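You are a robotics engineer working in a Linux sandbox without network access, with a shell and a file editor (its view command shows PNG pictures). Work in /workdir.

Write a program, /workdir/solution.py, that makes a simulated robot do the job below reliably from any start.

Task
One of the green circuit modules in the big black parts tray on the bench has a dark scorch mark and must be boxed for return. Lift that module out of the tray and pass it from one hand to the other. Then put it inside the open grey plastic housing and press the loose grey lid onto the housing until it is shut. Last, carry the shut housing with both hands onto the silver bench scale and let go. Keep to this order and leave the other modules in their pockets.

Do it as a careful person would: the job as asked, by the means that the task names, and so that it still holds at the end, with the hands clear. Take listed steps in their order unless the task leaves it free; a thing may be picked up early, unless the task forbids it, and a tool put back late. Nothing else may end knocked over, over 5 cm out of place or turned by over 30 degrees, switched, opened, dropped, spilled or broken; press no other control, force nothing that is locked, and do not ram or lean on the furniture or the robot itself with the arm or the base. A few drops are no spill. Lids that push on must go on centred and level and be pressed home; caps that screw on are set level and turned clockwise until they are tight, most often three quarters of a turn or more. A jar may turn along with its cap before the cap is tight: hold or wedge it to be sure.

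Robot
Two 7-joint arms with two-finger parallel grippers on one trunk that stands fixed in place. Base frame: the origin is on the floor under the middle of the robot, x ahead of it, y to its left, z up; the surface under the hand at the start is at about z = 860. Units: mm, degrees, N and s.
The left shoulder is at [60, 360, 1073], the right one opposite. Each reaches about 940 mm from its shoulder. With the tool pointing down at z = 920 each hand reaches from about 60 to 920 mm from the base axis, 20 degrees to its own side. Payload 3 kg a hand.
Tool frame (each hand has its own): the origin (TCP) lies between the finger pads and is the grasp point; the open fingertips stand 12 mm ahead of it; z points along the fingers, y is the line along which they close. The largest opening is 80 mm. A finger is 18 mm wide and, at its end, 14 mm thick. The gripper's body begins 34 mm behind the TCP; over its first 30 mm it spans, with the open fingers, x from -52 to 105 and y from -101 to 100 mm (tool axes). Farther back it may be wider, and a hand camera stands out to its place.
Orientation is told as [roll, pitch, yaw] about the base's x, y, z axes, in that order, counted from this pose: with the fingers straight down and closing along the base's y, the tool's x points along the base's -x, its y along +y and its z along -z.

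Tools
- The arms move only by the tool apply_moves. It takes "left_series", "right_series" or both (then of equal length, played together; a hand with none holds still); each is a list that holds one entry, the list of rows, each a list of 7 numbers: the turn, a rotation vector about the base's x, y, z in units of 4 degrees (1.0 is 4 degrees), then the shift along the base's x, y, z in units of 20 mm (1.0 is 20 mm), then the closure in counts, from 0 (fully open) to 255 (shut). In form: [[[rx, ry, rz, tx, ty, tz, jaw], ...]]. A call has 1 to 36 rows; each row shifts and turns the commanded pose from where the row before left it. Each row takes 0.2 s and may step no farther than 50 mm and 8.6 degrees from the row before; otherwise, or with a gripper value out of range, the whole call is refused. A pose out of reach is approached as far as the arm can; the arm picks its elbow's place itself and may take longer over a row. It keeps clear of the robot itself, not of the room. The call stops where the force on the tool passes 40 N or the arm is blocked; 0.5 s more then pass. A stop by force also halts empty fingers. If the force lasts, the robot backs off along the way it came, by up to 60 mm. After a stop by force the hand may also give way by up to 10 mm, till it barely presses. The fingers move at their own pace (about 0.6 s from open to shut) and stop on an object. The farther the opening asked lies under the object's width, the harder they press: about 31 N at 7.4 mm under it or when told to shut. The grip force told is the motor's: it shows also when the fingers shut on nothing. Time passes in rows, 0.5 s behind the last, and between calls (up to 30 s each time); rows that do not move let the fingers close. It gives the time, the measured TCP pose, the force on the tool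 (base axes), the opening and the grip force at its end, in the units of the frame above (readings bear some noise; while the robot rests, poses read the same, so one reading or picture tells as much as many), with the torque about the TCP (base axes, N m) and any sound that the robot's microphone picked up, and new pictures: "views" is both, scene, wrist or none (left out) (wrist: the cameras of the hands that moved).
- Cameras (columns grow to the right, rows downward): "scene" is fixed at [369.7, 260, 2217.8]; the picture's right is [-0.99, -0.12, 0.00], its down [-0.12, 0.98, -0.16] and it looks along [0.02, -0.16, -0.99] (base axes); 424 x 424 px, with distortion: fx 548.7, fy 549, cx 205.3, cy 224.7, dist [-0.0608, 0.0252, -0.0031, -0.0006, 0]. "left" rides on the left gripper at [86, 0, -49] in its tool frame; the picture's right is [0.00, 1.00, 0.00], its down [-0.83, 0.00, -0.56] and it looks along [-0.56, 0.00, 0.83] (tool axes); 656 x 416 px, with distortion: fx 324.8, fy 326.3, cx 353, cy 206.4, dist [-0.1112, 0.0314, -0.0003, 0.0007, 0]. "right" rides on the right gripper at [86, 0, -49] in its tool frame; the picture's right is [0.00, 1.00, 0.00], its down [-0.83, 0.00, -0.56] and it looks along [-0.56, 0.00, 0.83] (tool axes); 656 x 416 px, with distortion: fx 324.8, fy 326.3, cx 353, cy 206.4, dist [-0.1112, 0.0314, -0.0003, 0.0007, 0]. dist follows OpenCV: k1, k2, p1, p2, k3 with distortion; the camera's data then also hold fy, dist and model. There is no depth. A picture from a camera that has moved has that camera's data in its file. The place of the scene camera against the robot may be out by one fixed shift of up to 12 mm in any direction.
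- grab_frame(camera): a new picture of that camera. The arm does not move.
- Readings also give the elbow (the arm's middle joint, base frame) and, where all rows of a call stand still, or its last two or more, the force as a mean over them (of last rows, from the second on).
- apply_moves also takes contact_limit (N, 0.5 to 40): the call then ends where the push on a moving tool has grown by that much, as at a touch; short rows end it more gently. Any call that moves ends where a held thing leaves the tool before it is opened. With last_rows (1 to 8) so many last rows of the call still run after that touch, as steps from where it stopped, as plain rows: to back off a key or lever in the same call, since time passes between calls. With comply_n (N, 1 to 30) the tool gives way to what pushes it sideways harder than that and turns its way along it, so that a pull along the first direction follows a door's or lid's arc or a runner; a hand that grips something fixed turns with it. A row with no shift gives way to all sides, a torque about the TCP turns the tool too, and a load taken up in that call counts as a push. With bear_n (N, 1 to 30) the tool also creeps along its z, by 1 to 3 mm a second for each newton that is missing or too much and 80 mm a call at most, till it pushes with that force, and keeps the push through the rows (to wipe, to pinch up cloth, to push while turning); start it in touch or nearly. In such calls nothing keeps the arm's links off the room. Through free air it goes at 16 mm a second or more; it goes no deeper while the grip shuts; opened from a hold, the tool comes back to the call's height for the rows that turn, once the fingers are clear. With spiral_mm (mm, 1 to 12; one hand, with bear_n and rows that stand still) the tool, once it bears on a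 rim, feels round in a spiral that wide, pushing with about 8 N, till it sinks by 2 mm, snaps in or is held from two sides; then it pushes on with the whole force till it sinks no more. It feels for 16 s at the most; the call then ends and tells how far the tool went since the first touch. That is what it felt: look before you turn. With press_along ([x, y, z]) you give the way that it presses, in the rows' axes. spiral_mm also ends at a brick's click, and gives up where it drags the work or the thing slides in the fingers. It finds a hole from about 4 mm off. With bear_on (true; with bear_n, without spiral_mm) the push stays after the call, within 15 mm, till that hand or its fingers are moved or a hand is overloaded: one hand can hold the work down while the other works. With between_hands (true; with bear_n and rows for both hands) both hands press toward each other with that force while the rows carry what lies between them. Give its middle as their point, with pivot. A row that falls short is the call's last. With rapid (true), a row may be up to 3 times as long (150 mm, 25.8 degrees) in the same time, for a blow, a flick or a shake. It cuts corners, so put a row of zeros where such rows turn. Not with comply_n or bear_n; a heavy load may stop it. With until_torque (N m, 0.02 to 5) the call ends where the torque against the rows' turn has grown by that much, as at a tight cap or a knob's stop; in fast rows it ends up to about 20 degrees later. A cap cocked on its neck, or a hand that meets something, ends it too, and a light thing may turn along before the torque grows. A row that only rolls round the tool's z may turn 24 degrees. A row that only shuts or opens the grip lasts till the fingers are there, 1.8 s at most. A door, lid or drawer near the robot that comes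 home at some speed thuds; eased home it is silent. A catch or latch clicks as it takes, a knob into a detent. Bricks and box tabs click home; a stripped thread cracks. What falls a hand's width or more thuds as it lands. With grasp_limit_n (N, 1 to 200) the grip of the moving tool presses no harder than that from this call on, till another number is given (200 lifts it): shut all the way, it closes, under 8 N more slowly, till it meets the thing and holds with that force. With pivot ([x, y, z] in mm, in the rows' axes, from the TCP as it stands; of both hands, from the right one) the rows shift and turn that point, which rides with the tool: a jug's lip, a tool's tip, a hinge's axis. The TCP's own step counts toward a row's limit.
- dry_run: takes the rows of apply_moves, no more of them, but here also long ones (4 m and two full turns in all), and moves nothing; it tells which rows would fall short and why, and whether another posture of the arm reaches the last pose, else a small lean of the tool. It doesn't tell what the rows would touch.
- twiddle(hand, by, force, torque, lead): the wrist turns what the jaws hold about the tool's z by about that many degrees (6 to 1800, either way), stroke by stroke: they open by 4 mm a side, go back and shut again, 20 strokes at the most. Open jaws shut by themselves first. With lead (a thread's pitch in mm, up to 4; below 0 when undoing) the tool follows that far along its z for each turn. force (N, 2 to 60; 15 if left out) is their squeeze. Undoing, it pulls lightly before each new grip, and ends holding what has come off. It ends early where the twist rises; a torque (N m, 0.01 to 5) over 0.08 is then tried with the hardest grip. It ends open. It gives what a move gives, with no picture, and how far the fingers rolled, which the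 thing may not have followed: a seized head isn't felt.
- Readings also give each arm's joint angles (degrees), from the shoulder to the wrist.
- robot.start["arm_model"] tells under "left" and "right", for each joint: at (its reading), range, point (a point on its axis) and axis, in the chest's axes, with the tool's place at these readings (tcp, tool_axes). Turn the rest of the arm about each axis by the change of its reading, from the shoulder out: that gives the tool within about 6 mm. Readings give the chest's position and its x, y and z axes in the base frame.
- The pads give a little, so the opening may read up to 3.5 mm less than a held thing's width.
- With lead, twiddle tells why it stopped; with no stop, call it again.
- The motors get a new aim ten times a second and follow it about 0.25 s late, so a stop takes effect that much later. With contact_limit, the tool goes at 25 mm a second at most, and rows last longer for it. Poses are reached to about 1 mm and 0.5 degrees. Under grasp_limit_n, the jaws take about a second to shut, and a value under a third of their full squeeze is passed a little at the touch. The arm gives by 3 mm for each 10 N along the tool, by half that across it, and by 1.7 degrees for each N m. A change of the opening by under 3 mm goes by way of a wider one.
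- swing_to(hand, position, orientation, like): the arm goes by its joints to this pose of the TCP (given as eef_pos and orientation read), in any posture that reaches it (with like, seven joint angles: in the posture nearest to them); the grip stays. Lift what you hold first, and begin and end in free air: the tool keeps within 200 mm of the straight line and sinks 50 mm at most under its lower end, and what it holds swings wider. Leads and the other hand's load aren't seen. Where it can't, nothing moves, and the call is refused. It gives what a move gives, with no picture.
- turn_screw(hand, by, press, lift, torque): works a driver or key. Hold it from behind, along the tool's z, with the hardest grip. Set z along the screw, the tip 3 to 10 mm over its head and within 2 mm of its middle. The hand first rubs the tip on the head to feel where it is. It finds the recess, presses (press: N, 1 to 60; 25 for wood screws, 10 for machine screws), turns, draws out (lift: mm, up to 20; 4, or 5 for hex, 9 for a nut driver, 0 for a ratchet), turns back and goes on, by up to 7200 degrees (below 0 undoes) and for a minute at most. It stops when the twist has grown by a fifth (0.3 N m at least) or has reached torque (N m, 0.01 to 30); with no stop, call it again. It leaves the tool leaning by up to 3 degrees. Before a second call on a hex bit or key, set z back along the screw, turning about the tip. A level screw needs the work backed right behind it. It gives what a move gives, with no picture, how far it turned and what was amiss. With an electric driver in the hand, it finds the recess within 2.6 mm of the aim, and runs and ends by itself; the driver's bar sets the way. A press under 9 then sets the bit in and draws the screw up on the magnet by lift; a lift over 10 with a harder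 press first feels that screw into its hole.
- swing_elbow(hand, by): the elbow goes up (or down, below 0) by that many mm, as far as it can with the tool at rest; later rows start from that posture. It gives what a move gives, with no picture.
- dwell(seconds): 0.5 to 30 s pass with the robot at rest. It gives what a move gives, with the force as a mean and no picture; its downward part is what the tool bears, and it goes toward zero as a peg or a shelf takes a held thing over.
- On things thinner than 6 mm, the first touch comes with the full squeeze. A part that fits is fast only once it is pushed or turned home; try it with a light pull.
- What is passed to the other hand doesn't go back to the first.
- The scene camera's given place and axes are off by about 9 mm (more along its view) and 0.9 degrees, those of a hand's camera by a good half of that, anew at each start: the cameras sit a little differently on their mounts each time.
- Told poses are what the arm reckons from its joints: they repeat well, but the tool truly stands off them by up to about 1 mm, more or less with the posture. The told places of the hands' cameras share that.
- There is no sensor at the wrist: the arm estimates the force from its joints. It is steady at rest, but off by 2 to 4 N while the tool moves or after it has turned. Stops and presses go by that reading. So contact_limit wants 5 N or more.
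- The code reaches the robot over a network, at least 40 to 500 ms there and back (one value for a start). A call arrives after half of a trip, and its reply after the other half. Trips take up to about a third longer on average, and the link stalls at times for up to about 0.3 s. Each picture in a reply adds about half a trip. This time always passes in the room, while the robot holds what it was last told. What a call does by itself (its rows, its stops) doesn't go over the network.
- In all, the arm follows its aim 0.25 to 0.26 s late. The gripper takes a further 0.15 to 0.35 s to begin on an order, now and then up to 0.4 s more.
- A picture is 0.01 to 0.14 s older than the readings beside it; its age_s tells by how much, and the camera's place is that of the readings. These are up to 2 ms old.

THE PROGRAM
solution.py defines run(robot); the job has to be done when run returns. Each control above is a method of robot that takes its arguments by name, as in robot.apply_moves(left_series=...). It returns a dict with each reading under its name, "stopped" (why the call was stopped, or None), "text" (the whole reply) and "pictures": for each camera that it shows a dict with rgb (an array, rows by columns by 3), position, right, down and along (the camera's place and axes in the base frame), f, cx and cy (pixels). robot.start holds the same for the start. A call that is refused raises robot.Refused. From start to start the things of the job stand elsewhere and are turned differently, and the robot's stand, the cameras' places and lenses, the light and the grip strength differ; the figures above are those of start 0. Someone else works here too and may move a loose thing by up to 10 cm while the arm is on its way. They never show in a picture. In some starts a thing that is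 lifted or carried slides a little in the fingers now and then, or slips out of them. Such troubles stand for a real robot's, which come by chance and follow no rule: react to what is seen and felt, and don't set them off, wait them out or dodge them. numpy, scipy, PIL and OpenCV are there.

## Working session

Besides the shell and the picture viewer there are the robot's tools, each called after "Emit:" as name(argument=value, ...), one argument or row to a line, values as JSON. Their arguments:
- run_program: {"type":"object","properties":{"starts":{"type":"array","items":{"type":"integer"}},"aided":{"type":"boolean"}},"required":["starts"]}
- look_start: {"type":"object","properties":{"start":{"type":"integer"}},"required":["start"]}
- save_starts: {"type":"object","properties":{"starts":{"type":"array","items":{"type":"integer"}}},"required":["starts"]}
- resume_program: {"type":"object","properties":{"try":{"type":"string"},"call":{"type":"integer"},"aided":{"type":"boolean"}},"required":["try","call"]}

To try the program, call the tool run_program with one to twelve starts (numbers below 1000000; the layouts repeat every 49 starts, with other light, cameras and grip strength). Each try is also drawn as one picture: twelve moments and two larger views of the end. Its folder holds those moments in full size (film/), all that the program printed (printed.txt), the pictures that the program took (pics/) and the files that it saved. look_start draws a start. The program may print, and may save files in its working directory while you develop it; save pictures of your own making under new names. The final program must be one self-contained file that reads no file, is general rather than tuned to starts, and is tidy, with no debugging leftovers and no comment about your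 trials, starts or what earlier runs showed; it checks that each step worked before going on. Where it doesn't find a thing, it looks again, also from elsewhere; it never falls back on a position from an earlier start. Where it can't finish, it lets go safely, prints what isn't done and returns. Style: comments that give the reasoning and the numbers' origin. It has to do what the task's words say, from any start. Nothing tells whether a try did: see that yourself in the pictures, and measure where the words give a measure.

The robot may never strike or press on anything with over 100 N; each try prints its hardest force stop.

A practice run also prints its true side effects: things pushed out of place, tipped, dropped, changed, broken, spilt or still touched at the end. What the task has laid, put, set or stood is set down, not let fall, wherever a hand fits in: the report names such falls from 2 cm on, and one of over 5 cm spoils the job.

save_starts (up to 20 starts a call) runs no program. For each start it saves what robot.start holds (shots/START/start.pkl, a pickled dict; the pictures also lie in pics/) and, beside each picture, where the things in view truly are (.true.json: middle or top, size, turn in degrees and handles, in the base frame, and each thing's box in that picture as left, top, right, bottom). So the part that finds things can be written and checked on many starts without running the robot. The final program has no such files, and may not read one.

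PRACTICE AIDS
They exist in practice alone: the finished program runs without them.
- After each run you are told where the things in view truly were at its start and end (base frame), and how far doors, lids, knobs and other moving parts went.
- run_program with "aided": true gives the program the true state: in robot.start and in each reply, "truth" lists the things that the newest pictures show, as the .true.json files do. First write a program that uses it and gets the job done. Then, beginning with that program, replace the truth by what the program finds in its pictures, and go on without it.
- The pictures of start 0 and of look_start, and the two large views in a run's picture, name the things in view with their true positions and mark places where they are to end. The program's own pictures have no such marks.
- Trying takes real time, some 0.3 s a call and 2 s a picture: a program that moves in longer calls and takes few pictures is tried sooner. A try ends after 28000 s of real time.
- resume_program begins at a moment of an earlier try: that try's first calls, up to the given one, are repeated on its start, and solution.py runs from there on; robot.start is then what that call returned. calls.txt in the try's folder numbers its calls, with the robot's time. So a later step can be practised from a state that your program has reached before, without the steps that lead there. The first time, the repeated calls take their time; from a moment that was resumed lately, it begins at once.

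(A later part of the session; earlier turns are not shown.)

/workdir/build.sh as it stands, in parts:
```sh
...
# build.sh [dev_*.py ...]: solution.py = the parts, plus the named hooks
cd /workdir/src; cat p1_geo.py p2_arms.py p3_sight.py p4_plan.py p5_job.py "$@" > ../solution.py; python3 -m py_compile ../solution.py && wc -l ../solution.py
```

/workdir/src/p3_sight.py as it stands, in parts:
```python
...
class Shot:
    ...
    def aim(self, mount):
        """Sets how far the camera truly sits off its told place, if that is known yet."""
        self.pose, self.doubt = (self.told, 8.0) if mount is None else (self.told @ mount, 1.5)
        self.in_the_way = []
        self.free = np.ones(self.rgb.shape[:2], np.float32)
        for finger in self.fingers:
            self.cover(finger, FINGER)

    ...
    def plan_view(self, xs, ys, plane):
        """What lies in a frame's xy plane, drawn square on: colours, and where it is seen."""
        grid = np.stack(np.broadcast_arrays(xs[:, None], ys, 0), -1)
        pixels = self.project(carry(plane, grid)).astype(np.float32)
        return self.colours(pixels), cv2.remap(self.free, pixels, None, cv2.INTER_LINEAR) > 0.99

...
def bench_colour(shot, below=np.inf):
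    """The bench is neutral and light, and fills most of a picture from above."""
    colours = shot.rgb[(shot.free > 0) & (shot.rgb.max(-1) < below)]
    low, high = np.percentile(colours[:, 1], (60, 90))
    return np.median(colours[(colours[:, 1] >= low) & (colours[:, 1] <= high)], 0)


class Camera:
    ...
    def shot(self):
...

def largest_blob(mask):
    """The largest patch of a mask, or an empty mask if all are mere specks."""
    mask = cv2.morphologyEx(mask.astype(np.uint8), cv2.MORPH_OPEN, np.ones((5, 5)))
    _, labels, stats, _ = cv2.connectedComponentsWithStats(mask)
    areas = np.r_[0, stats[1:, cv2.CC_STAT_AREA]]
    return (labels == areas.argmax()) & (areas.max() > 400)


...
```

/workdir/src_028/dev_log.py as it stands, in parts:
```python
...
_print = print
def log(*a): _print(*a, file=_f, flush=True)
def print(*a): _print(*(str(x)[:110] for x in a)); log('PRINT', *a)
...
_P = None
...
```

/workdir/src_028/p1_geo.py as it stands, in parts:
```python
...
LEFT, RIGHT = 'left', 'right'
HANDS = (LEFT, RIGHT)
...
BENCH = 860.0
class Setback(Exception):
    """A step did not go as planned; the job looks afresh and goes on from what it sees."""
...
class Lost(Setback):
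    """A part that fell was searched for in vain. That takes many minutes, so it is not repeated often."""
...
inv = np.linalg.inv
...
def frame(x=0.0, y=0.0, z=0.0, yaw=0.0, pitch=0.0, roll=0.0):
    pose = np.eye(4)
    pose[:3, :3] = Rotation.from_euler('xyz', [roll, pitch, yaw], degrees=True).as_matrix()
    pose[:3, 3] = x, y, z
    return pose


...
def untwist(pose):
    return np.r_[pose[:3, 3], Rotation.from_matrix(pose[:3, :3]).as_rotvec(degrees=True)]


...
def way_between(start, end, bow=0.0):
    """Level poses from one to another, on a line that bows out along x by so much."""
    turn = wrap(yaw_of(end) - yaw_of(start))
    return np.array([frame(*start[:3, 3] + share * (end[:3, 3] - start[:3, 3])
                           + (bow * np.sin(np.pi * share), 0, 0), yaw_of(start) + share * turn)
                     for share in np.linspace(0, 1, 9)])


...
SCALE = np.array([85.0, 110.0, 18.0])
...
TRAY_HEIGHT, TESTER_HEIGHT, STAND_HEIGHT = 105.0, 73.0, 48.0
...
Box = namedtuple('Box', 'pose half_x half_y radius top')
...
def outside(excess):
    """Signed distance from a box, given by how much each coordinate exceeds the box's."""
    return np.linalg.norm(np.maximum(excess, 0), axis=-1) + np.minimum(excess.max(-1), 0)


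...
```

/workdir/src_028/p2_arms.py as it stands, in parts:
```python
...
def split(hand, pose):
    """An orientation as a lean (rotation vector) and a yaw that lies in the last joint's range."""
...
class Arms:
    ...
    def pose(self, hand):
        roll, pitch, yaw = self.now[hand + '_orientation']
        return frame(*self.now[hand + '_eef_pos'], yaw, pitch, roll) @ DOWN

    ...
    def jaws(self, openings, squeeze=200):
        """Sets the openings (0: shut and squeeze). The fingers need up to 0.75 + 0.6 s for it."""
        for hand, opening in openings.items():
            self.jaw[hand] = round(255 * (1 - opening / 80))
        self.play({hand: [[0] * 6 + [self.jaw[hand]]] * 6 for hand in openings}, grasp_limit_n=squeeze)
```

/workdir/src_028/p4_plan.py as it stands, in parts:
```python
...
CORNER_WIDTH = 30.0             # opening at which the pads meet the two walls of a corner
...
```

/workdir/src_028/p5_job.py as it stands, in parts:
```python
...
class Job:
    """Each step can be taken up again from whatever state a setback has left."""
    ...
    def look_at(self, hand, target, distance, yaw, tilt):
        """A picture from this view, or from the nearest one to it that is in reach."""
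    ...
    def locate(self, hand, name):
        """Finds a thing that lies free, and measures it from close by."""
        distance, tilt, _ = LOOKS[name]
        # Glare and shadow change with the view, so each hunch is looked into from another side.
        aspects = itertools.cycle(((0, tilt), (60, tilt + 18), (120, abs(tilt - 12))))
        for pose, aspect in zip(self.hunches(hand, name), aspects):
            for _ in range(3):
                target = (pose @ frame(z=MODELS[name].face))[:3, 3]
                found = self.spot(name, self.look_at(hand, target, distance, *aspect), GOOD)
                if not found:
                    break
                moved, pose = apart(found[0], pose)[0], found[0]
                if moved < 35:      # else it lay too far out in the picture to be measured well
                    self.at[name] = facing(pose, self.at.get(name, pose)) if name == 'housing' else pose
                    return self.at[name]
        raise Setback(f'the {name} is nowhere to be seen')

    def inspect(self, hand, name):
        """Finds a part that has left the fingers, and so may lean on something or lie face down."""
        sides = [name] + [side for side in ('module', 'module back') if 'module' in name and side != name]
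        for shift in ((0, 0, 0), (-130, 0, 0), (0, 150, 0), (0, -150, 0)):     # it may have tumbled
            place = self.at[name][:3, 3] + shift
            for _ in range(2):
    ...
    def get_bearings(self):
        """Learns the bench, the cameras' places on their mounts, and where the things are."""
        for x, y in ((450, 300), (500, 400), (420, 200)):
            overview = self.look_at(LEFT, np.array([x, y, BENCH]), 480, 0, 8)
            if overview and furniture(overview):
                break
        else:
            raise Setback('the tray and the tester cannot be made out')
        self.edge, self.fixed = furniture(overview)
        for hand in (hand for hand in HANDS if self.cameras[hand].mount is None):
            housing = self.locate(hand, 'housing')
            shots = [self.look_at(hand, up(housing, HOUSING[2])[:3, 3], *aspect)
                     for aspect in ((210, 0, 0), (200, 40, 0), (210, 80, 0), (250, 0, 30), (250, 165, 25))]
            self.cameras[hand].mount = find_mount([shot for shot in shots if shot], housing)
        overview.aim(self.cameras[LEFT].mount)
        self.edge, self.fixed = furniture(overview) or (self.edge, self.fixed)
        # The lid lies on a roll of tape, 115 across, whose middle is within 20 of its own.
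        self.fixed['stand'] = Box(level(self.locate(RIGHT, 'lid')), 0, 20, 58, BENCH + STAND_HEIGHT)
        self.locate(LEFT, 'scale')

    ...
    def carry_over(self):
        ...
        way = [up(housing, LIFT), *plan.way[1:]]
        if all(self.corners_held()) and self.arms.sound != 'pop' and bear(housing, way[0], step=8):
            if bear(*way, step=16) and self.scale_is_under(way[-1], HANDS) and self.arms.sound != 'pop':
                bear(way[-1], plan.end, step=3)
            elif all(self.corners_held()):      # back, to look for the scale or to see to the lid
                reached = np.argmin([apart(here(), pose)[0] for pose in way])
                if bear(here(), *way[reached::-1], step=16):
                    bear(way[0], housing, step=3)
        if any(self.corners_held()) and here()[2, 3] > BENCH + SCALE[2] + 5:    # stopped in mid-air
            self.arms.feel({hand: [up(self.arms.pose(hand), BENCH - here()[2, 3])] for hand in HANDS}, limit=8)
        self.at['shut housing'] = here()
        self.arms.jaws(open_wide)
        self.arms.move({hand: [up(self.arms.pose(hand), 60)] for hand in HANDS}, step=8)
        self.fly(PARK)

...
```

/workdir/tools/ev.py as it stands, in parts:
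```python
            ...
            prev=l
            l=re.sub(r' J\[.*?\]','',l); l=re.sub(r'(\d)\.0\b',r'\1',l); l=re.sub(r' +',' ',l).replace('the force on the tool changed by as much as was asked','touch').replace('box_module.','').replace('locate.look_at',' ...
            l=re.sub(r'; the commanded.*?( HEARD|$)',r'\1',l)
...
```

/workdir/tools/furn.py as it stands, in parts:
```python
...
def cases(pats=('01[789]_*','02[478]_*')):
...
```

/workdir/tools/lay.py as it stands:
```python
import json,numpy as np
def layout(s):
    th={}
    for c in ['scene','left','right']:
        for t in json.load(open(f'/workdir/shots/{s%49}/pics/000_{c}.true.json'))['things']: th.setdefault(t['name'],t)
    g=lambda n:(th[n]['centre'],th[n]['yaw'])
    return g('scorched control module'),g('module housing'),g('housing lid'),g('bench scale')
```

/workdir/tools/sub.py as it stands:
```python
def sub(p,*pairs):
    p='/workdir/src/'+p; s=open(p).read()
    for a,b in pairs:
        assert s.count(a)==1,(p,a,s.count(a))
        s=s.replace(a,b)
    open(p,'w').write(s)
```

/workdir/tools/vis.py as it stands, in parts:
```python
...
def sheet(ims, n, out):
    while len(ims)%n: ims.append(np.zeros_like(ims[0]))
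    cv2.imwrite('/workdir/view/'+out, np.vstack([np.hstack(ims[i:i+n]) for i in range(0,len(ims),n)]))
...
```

```bash
cd /workdir; export OMP_NUM_THREADS=1; python3 - <<'E'
import sys; sys.path.insert(0,'tools')
s=open('src/p3_sight.py').read()
i=s.index('def largest_blob(mask):')
s=s[:i]+'''def largest_blob(mask, seen):
    """The largest patch of a mask, also if a finger parts it; an empty mask if all are mere specks."""
    mask = cv2.morphologyEx((mask & seen).astype(np.uint8), cv2.MORPH_OPEN, np.ones((5, 5)))
    mask |= cv2.morphologyEx(mask, cv2.MORPH_CLOSE, np.ones((1, 91))) & ~seen
    _, labels, stats, _ = cv2.connectedComponentsWithStats(mask)
    areas = np.r_[0, stats[1:, cv2.CC_STAT_AREA]]
    return (labels == areas.argmax()) & (areas.max() > 400)


def furniture(shot):
    """The x of the bench's near edge, and the boxes of tray and tester, which stand square to it.

    None, if the picture does not show them.
    """
    xs, ys = np.arange(50, 1000, 2.0), shot.pose[1, 3] + np.arange(-400, 450, 2.0)
    colours, seen = shot.plan_view(xs, ys, frame(z=BENCH))
    bench, dark = np.ma.array(colours[..., 1], mask=~seen), 0.52 * bench_colour(shot)[1]
    light = np.median(bench.filled(0), 1)
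    edge = xs[3 + np.argmax((light[6:] - light[:-6]) * light[6:])]      # from dim floor to light bench
    behind = xs > edge + 100
    # The tray's outline is that of its foot or of its rim, which stands out 18 farther all round.
    left = np.inf
    for z, overhang in ((BENCH, 18), (BENCH + TRAY_HEIGHT, 0)):
        colours, seen = shot.plan_view(xs, ys, frame(z=z))
        _, green, blue = np.moveaxis(cv2.blur(colours, (3, 3)), -1, 0)
        tray = largest_blob(behind[:, None] & (green < dark) & (blue > 0.97 * green) & (blue < 1.3 * green), seen)
        if not tray.any():
            return None
        left = min(left, np.percentile(ys[::-1][tray[:, ::-1].argmax(1)[tray.any(1)]], 80) + overhang)
    # The front is seen down to the foot. That is the steepest step of the fall from light to dark.
    light = np.ma.median(bench[:, (ys > left - 420) & (ys < left - 20)], 1).filled(255)
    rough = xs[np.argmax(behind & (light < dark))]
    front = xs[2 + np.argmax((light[:-4] - light[4:]) * (np.abs(xs[2:-2] - rough) < 25))] - 18
    # The tester's blue panel lies 55 up, in a case that is 20 longer and 12 wider.
    colours, seen = shot.plan_view(xs, ys, frame(z=BENCH + 55))
    rows, columns = np.nonzero(largest_blob(behind[:, None] & (colours[..., 2] > 1.6 * colours[..., 0] + 10), seen))
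    if not rows.size:
        return None
    near, right = xs[rows.min()] - 20, ys[columns.min()] - 12
    return edge, {'tray': Box(frame(front + 300, left - 400, BENCH), 285, 385, 15, BENCH + TRAY_HEIGHT),
                  'tester': Box(frame(near + 150, right + 130, BENCH), 150, 130, 0, BENCH + TESTER_HEIGHT)}
'''
open('src/p3_sight.py','w').write(s)
E
cat > tools/furn2.py <<'E'
import sys; sys.path.insert(0,'/workdir/tools')
from furn import *
F=[];E=[];T_=[];G=[]
for run,s,mo,l in cases(('01[4789]_*','02[3478]_*')):
    r=furniture(s); T=r[1]['tray']; f=T.pose[0,3]-300-(mo[0]-94); e=T.pose[1,3]+400-mo[1]-160; F.append(round(f)); E.append(round(e)); G.append(round(r[0]-l[0]+150))
    B=r[1]['tester']; T_.append((round(B.pose[0,3]-150-l[0]-157),round(B.pose[1,3]-130-l[1]-560)))
    if abs(f)>6 or abs(e)>20 or e<-5 or max(T_[-1])>3: print(run,int(run.split('start')[1])%49,f,round(e),T_[-1],'edge',G[-1],mo[:2],untwist(inv(s.told)@s.pose))
print(sorted(F));print(sorted(E));print(sorted(t[0] for t in T_));print(sorted(t[1] for t in T_));print(sorted(G))
E
python3 tools/furn2.py
```

```text
014_start0 0 -2.0 22 (-19, -2) edge 4 [684.0, 54.0] [ 0.  0.  0.  0. -0. -0.]
014_start1 1 4.0 5 (-15, 40) edge 2 [834.0, 37.0] [-0.  0. -0. -0. -0.  0.]
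014_start24 24 -14.0 6 (-31, 2) edge -10 [634.0, 139.0] [ 0.  0.  0.  0.  0. -0.]
014_start28 28 10.0 15 (-11, -5) edge 12 [626.0, 120.0] [-0.  0.  0. -0. -0.  0.]
014_start36 36 7.0 -2 (-11, -4) edge 2 [719.0, 170.0] [0. 0. 0. 0. 0. 0.]
014_start40 40 -10.0 -5 (-21, -9) edge -2 [684.0, 262.0] [ 0. -0.  0.  0. -0.  0.]
014_start5 5 -10.0 10 (-29, -2) edge -6 [734.0, 114.0] [ 0. -0.  0.  0. -0. -0.]
017_start4 4 7.0 18 (-17, 0) edge 4 [689.0, 120.0] [ 0.8  3.8  3.8 -0.4  0.3  0. ]
018_start113 15 4.0 2 (31, -2) edge 0 [640.0, 220.0] [ 2.8  7.9 -9.7 -0.2  0.5  0.4]
023_start197 1 4.0 7 (-17, 38) edge 2 [834.0, 37.0] [-1.5 -2.5  2.1  0.4  0.1  0.1]
024_start197 1 2.0 8 (-19, 37) edge 2 [834.0, 37.0] [-1.9 -2.   2.3  0.5  0.1  0.2]
027_start244 48 -8.0 0 (-19, -6) edge 0 [582.0, 170.0] [ 1.7  3.4 -8.2  0.3 -0.   0.1]
[-14, -10, -10, -8, -6, -6, -5, -4, -4, -4, -4, -4, -4, -4, -4, -4, -4, -4, -3, -3, -3, -3, -3, -3, -2, -2, -2, -2, -2, -2, -2, -2, -2, -1, -1, -1, -1, -1, -1, -1, -1, -1, 0, 0, 0, 0, 0, 0, 0, 0, 1, 1, 2, 2, 2, 2, 2, 2, 2, 2, 2, 2, 2, 3, 3, 3, 3, 3, 4, 4, 4, 4, 4, 4, 4, 4, 5, 6, 6, 7, 7, 10]
[-5, -3, -3, -3, -3, -3, -3, -2, -2, -2, -2, -2, -1, -1, -1, -1, -1, -1, -1, -1, -1, -1, 0, 0, 0, 0, 0, 0, 0, 1, 1, 1, 1, 1, 1, 1, 2, 2, 2, 2, 2, 2, 2, 2, 2, 2, 3, 3, 4, 5, 5, 5, 6, 6, 7, 7, 8, 8, 8, 8, 9, 9, 10, 10, 10, 10, 10, 11, 11, 12, 13, 13, 14, 15, 15, 15, 16, 17, 17, 18, 19, 22]
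[-31, -29, -25, -25, -23, -21, -21, -21, -21, -21, -21, -21, -21, -21, -21, -21, -21, -21, -21, -21, -21, -19, -19, -19, -19, -19, -19, -19, -19, -19, -19, -19, -19, -19, -19, -19, -19, -19, -19, -19, -19, -19, -19, -19, -19, -17, -17, -17, -17, -17, -17, -17, -17, -17, -17, -17, -17, -17, -17, -17, -17, -17, -17, -17, -17, -17, -17, -17, -17, -15, -15, -15, -15, -15, -15, -13, -13, -11, -11, -1, 1, 31]
[-12, -9, -7, -7, -6, -6, -6, -6, -6, -6, -6, -5, -5, -5, -5, -5, -5, -5, -5, -5, -4, -4, -4, -4, -4, -4, -4, -4, -4, -4, -4, -4, -4, -4, -4, -4, -4, -4, -4, -4, -4, -3, -3, -3, -3, -3, -3, -3, -3, -3, -3, -3, -3, -3, -3, -3, -2, -2, -2, -2, -2, -2, -2, -2, -2, -2, -2, -2, -2, -2, -2, -1, -1, -1, -1, -1, 0, 0, 2, 37, 38, 40]
[-10, -6, -4, -4, -2, -2, -2, -2, -2, -2, -2, -2, -2, -2, -2, 0, 0, 0, 0, 0, 0, 0, 0, 0, 0, 0, 0, 0, 0, 0, 0, 0, 0, 0, 0, 0, 0, 0, 0, 0, 0, 2, 2, 2, 2, 2, 2, 2, 2, 2, 2, 2, 2, 2, 2, 2, 2, 2, 2, 2, 2, 2, 2, 2, 2, 4, 4, 4, 4, 4, 4, 4, 4, 4, 4, 4, 4, 6, 6, 6, 6, 12]
```

```bash
cd /workdir; export OMP_NUM_THREADS=1; rm -f view/*.png; python3 - <<'E'
import sys; sys.path.insert(0,'/workdir/tools')
from furn import *
ims=[]
for run,s,mo,l in cases(('018_start113','024_start197')):
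    im=np.clip(s.rgb[:,:,::-1],0,255).astype(np.uint8).copy()
    m=(s.rgb[...,2]>1.6*s.rgb[...,0]+10); im2=im.copy(); im2[m]=(0,0,255); im2[s.free<.5]//=2
    ims+=[im,im2]
sheet(ims,2,'t.png')
E
```

```text
(no output)
```

View /workdir/view/t.png

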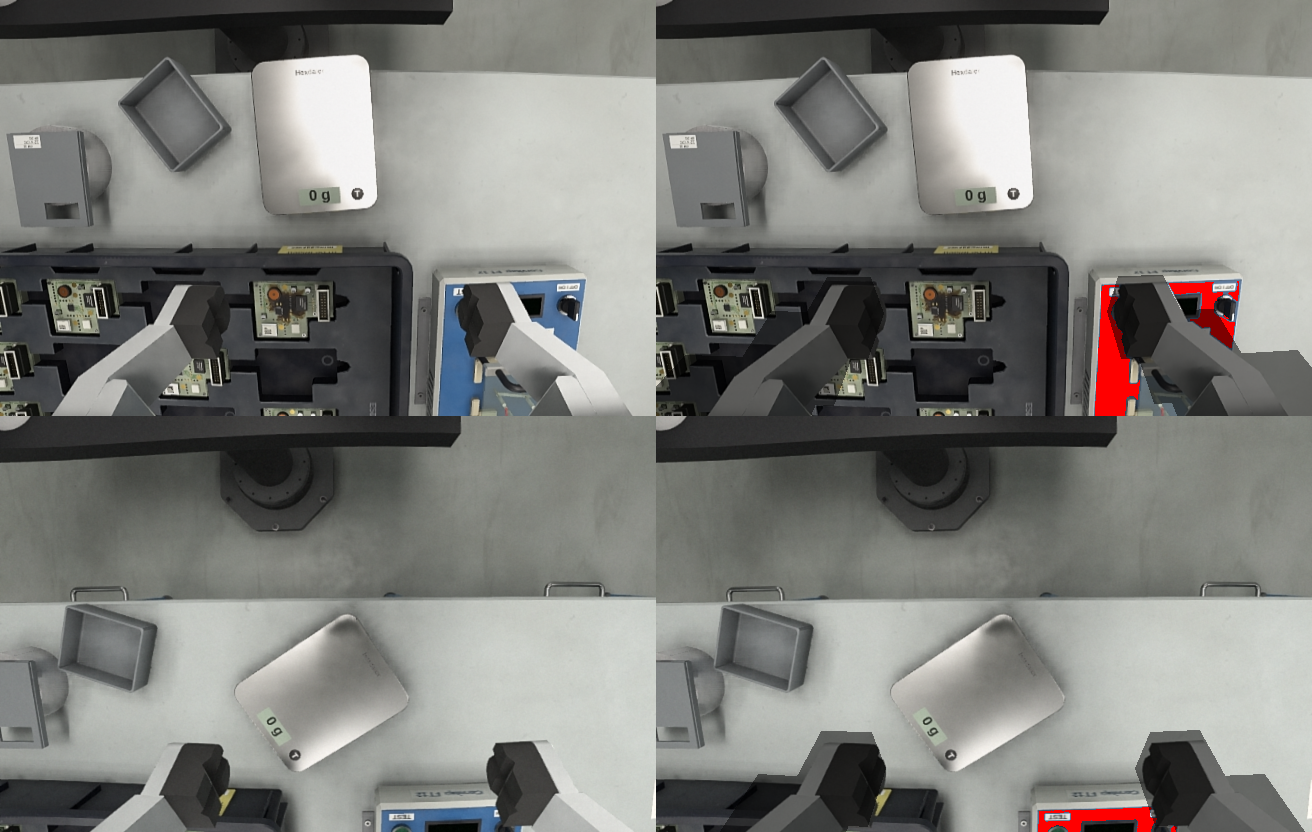

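```bash
cd /workdir; export OMP_NUM_THREADS=1; python3 - <<'E'
import sys; sys.path.insert(0,'tools')
from sub import sub
sub('p3_sight.py',('''    rows, columns = np.nonzero(largest_blob(behind[:, None] & (colours[..., 2] > 1.6 * colours[..., 0] + 10), seen))
    if not rows.size:
        return None
    near, right = xs[rows.min()] - 20, ys[columns.min()] - 12
''','''    panel = seen & behind[:, None] & (ys > left) & (colours[..., 2] > 1.6 * colours[..., 0] + 10)
    rows, columns = np.nonzero(cv2.morphologyEx(panel.astype(np.uint8), cv2.MORPH_OPEN, np.ones((2, 2))))
    if rows.size < 200:
        return None
    near, right = xs[rows.min()] - 20, ys[columns.min()] - 14
'''),('(np.abs(xs[2:-2] - rough) < 25))] - 18','(np.abs(xs[2:-2] - rough) < 25))] - 20'),
('''which stands out 18 farther all round.
    left = np.inf
    for z, overhang in ((BENCH, 18),''','''which stands out 20 farther all round.
    left = np.inf
    for z, overhang in ((BENCH, 20),'''))
sub('p5_job.py',('''        overview.aim(self.cameras[LEFT].mount)
        self.edge, self.fixed = furniture(overview) or (self.edge, self.fixed)
''','''        # Again with the camera's true place, and aimed so that the fingers hide none of the fronts.
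        overview = self.look_at(LEFT, np.array([self.edge + 190, 300, BENCH]), 480, 0, 8)
        self.edge, self.fixed = overview and furniture(overview) or (self.edge, self.fixed)
'''))
E
python3 tools/furn2.py
```

```text
014_start0 0 -4.0 22 (-17, -2) edge 4 [684.0, 54.0] [ 0.  0.  0.  0. -0. -0.]
014_start24 24 -16.0 6 (-29, 2) edge -10 [634.0, 139.0] [ 0.  0.  0.  0.  0. -0.]
014_start28 28 8.0 15 (-9, -5) edge 12 [626.0, 120.0] [-0.  0.  0. -0. -0.  0.]
014_start40 40 -12.0 -5 (-23, -9) edge -2 [684.0, 262.0] [ 0. -0.  0.  0. -0.  0.]
014_start5 5 -12.0 10 (-27, -2) edge -6 [734.0, 114.0] [ 0. -0.  0.  0. -0. -0.]
018_start117 19 -7.0 10 (-19, -6) edge -2 [727.0, 120.0] [-3.4  3.6  1.8 -0.1 -0.1  0.1]
023_start196 0 -8.0 2 (-19, -4) edge -4 [684.0, 54.0] [ -3.9  -3.5 -10.1  -0.3   0.1   0.2]
023_start198 2 -8.0 10 (-19, -6) edge 0 [684.0, 102.0] [  2.9  -0.8 -15.    0.1   0.    0.1]
027_start244 48 -10.0 0 (-17, -6) edge 0 [582.0, 170.0] [ 1.7  3.4 -8.2  0.3 -0.   0.1]
[-16, -12, -12, -10, -8, -8, -7, -6, -6, -6, -6, -6, -6, -6, -6, -6, -6, -6, -5, -5, -5, -5, -5, -5, -4, -4, -4, -4, -4, -4, -4, -4, -4, -3, -3, -3, -3, -3, -3, -3, -3, -3, -2, -2, -2, -2, -2, -2, -2, -2, -1, -1, 0, 0, 0, 0, 0, 0, 0, 0, 0, 0, 0, 1, 1, 1, 1, 1, 2, 2, 2, 2, 2, 2, 2, 2, 3, 4, 4, 5, 5, 8]
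[-5, -3, -3, -3, -3, -3, -3, -2, -2, -2, -2, -2, -1, -1, -1, -1, -1, -1, -1, -1, -1, -1, 0, 0, 0, 0, 0, 1, 1, 1, 1, 1, 1, 1, 2, 2, 2, 2, 2, 2, 2, 2, 2, 2, 2, 2, 3, 3, 4, 5, 5, 6, 6, 7, 7, 8, 8, 8, 9, 9, 9, 10, 10, 10, 10, 10, 10, 11, 11, 12, 13, 13, 14, 15, 15, 15, 16, 17, 17, 18, 19, 22]
[-29, -27, -23, -23, -23, -21, -21, -19, -19, -19, -19, -19, -19, -19, -19, -19, -19, -19, -19, -19, -19, -19, -19, -19, -19, -19, -17, -17, -17, -17, -17, -17, -17, -17, -17, -17, -17, -17, -17, -17, -17, -17, -17, -17, -17, -17, -15, -15, -15, -15, -15, -15, -15, -15, -15, -15, -15, -15, -15, -15, -15, -15, -15, -15, -15, -15, -15, -15, -15, -15, -15, -15, -15, -15, -15, -13, -13, -13, -13, -13, -9, -9]
[-14, -9, -7, -7, -6, -6, -6, -6, -6, -6, -6, -6, -6, -6, -6, -5, -5, -5, -5, -5, -5, -5, -5, -5, -5, -5, -5, -4, -4, -4, -4, -4, -4, -4, -4, -4, -4, -4, -4, -4, -4, -4, -4, -4, -4, -3, -3, -3, -3, -3, -3, -3, -3, -3, -3, -3, -3, -3, -3, -3, -3, -2, -2, -2, -2, -2, -2, -2, -2, -2, -2, -2, -2, -2, -2, -1, 0, 0, 0, 1, 2, 2]
[-10, -6, -4, -4, -2, -2, -2, -2, -2, -2, -2, -2, -2, -2, -2, 0, 0, 0, 0, 0, 0, 0, 0, 0, 0, 0, 0, 0, 0, 0, 0, 0, 0, 0, 0, 0, 0, 0, 0, 0, 0, 2, 2, 2, 2, 2, 2, 2, 2, 2, 2, 2, 2, 2, 2, 2, 2, 2, 2, 2, 2, 2, 2, 2, 2, 4, 4, 4, 4, 4, 4, 4, 4, 4, 4, 4, 4, 6, 6, 6, 6, 12]
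```

```bash
cd /workdir; for f in runs/01[4789]_*/log.txt runs/02[478]_*/log.txt; do awk -v f=$(dirname $f) '/left the tool/ && !/^PRINT/ {s=$0; sub(/ F\[.*STOP/,"",s); print f, substr(s,1,150); want=1; next} /has slipped out/ {print f, $0; want=1; next} want && /PIC/ && /(module|lid) \(/ { n=split($0,a,"|"); for(i=2;i<=n;i++) if (a[i] ~ /module|lid/) printf "      %s", a[i]; print ""; want=0 }' $f; done | sed 's/runs\///; s/box_module\.//; s/stopped in//' | cut -c1-190; grep -h "shifted" runs/01[4789]_*/log.txt runs/02[478]_*/log.txt | sort | uniq -c
```

```text
014_start47 PRINT Setback: the module has slipped out of the left hand
014_start47 65 t135 back_off 4 l [635, 214, 966]  row 1 (left hand): the held thing left the tool; the commanded pose is now the measured one 
       module ([663.0, 171.0, 924.0], 0.0, 0) 
018_start113 209 t434 shut_lid.pick.take_up.move 5 r [492, -164, 948]  row 5 (right hand): the held thing left the tool; the commanded pose is now the me
       lid ([455.0, -140.0, 910.0], -97.0, 7) 
018_start113 237 t501 shut_lid.pick.take_up.move 5 r [497, -185, 946]  row 5 (right hand): the held thing left the tool; the commanded pose is now the me
       lid ([472.0, -136.0, 908.0], -88.0, 8) 
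018_start114 53 t141 pass_over.travel.move 20 l [566, 113, 1022]  row 9 (left hand): the held thing left the tool; the commanded pose is now t
       module ([609.0, 133.0, 938.0], 0.0, 16) 
018_start120 50 t138 pick.take_up.move 5 l [653, 96, 968]  row 5 (left hand): the held thing left the tool; the commanded pose is now the meas
       module ([479.0, -41.0, 958.0], -90.0, 1) 
018_start123 63 t164 put_module_in.travel.move 27 r [430, -1, 1012]  row 7 (right hand): the held thing left the tool; the commanded pose is n
       module ([433.0, 1.0, 875.0], -90.0, 0) 
018_start123 174 t470 locate.look_at.travel.park.move 7 r [509, -311, 927]  row 3 (right hand): the held thing left the tool; the commanded po
       module ([528.0, -281.0, 875.0], -89.0, 0) 
019_start179 66 t185 pass_over.travel.move 24 l [597, 118, 1021]  row 11 (left hand): the held thing left the tool; the commanded pose is now 
       module ([669.0, 140.0, 948.0], -29.0, 38) 
019_start182 81 t236 pass_over.travel.move 24 l [528, 120, 1024]  row 13 (left hand): the held thing left the tool; the commanded pose is now 
       module ([540.0, 93.0, 869.0], 173.0, 170) 
024_start195 180 t550 pick_module.pick.set_down.travel.move 36 l [449, 279, 1022]  row 8 (left hand): the held thing left the tool; the comman
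       module ([439.0, 264.0, 875.0], -76.0, 0) 
027_start237 70 t190 pass_over.travel.move 24 l [713, 218, 1024]  row 8 (left hand): the held thing left the tool; the commanded pose is now t
       module ([760.0, 224.0, 939.0], -2.0, 15) 
028_start200 81 t207 pass_over.travel.move 24 l [476, -9, 1005]  row 22 (left hand): the held thing left the tool; the commanded pose is now t
       module ([462.0, -24.0, 875.0], -77.0, 0) 
028_start200 161 t409 park.move 14 l [450, 274, 1072]  row 8 (right hand): the held thing left the tool; the commanded pose is now the measure
       module ([434.0, -35.0, 875.0], -88.0, 0) 
028_start205 146 t448 shut_lid.locate.look_at.travel.park.move 36 r [517, 30, 1052]  row 8 (right hand): the held thing left the tool; the commanded pose
       module ([448.0, 59.0, 879.0], 50.0, 0)        lid ([523.0, 10.0, 890.0], 63.0, 21) 
      1 PRINT Setback: the lid has shifted in the right hand
      4 PRINT Setback: the module has shifted in the right hand
```

```bash
cd /workdir; export OMP_NUM_THREADS=1; python3 - <<'E'
import sys; sys.path.insert(0,'tools')
from sub import sub
sub('p5_job.py',('''                    return self.at[name]
        raise Setback(f'the {name} is nowhere to be seen')

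    def inspect(self, hand, name):
        """Finds a part that has left the fingers, and so may lean on something or lie face down."""
''','''                    return self.at[name]
        if name in ('lid', 'housing', 'shut housing') and 'bearings' not in self.steps:
            return self.inspect(hand, name)
        raise Setback(f'the {name} is nowhere to be seen')

    def inspect(self, hand, name):
        """Finds a part that has fallen or been knocked, and so may lean on something or lie face down."""
'''))
E
cat >> src/dev_log.py <<'E'
_Lost_init = Lost.__init__
def _lost(self, *a): log('LOST', *a); _print('LOST', *a); raise type('SystemExit_', (Exception,), {})()
Lost.__init__ = _lost
E
cat > src/dev_carry.py <<'E'

_C = {}
def _rng(): return np.random.default_rng(int(abs(_P.start['left_eef_pos'][0]) * 10))
_pc = plan_carry
def plan_carry(housing, scale, boxes, wanted):
    if 'mode' not in _C:
        rng = _rng(); _C['mode'] = 'drop' if rng.random() < 0.67 else 'moved'; _print('inject', _C['mode'])
        if _C['mode'] == 'moved':
            for a in rng.uniform(0, 6.3, 30):
                fake = frame(75 * np.cos(a), 75 * np.sin(a)) @ scale; p = _pc(housing, fake, boxes, wanted)
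                if p: _J.at['scale'] = fake; _J.aim = None; log('FAKE SCALE', fake[:3, 3], 'true', scale[:3, 3]); return p
        p = _pc(housing, scale, boxes, wanted)
        if p:
            d = rng.uniform(-25, 15)
            fine = np.concatenate([way_between(a, b) for a, b in zip(p.way, p.way[1:])])
            gap = outside(np.abs((inv(scale) @ fine)[:, :2, 3]) - SCALE[:2]); i = np.argmin(np.abs(gap + d))
            log('DROP AT gap', gap[i]); _C['armed'] = True
            return p._replace(way=np.array([*p.way[:i // 9 + 1], fine[i]]))
    return _pc(housing, scale, boxes, wanted)
_siu = Job.scale_is_under
def _siu2(job, housing, hands):
    if _C.pop('armed', False) and len(hands) == 2:
        job.arms.jaws({h: CORNER_WIDTH + 24 for h in HANDS}); return False
    return _siu(job, housing, hands)
Job.scale_is_under = _siu2
E
./build.sh dev_log.py dev_carry.py
```

```text
1842 ../solution.py
```

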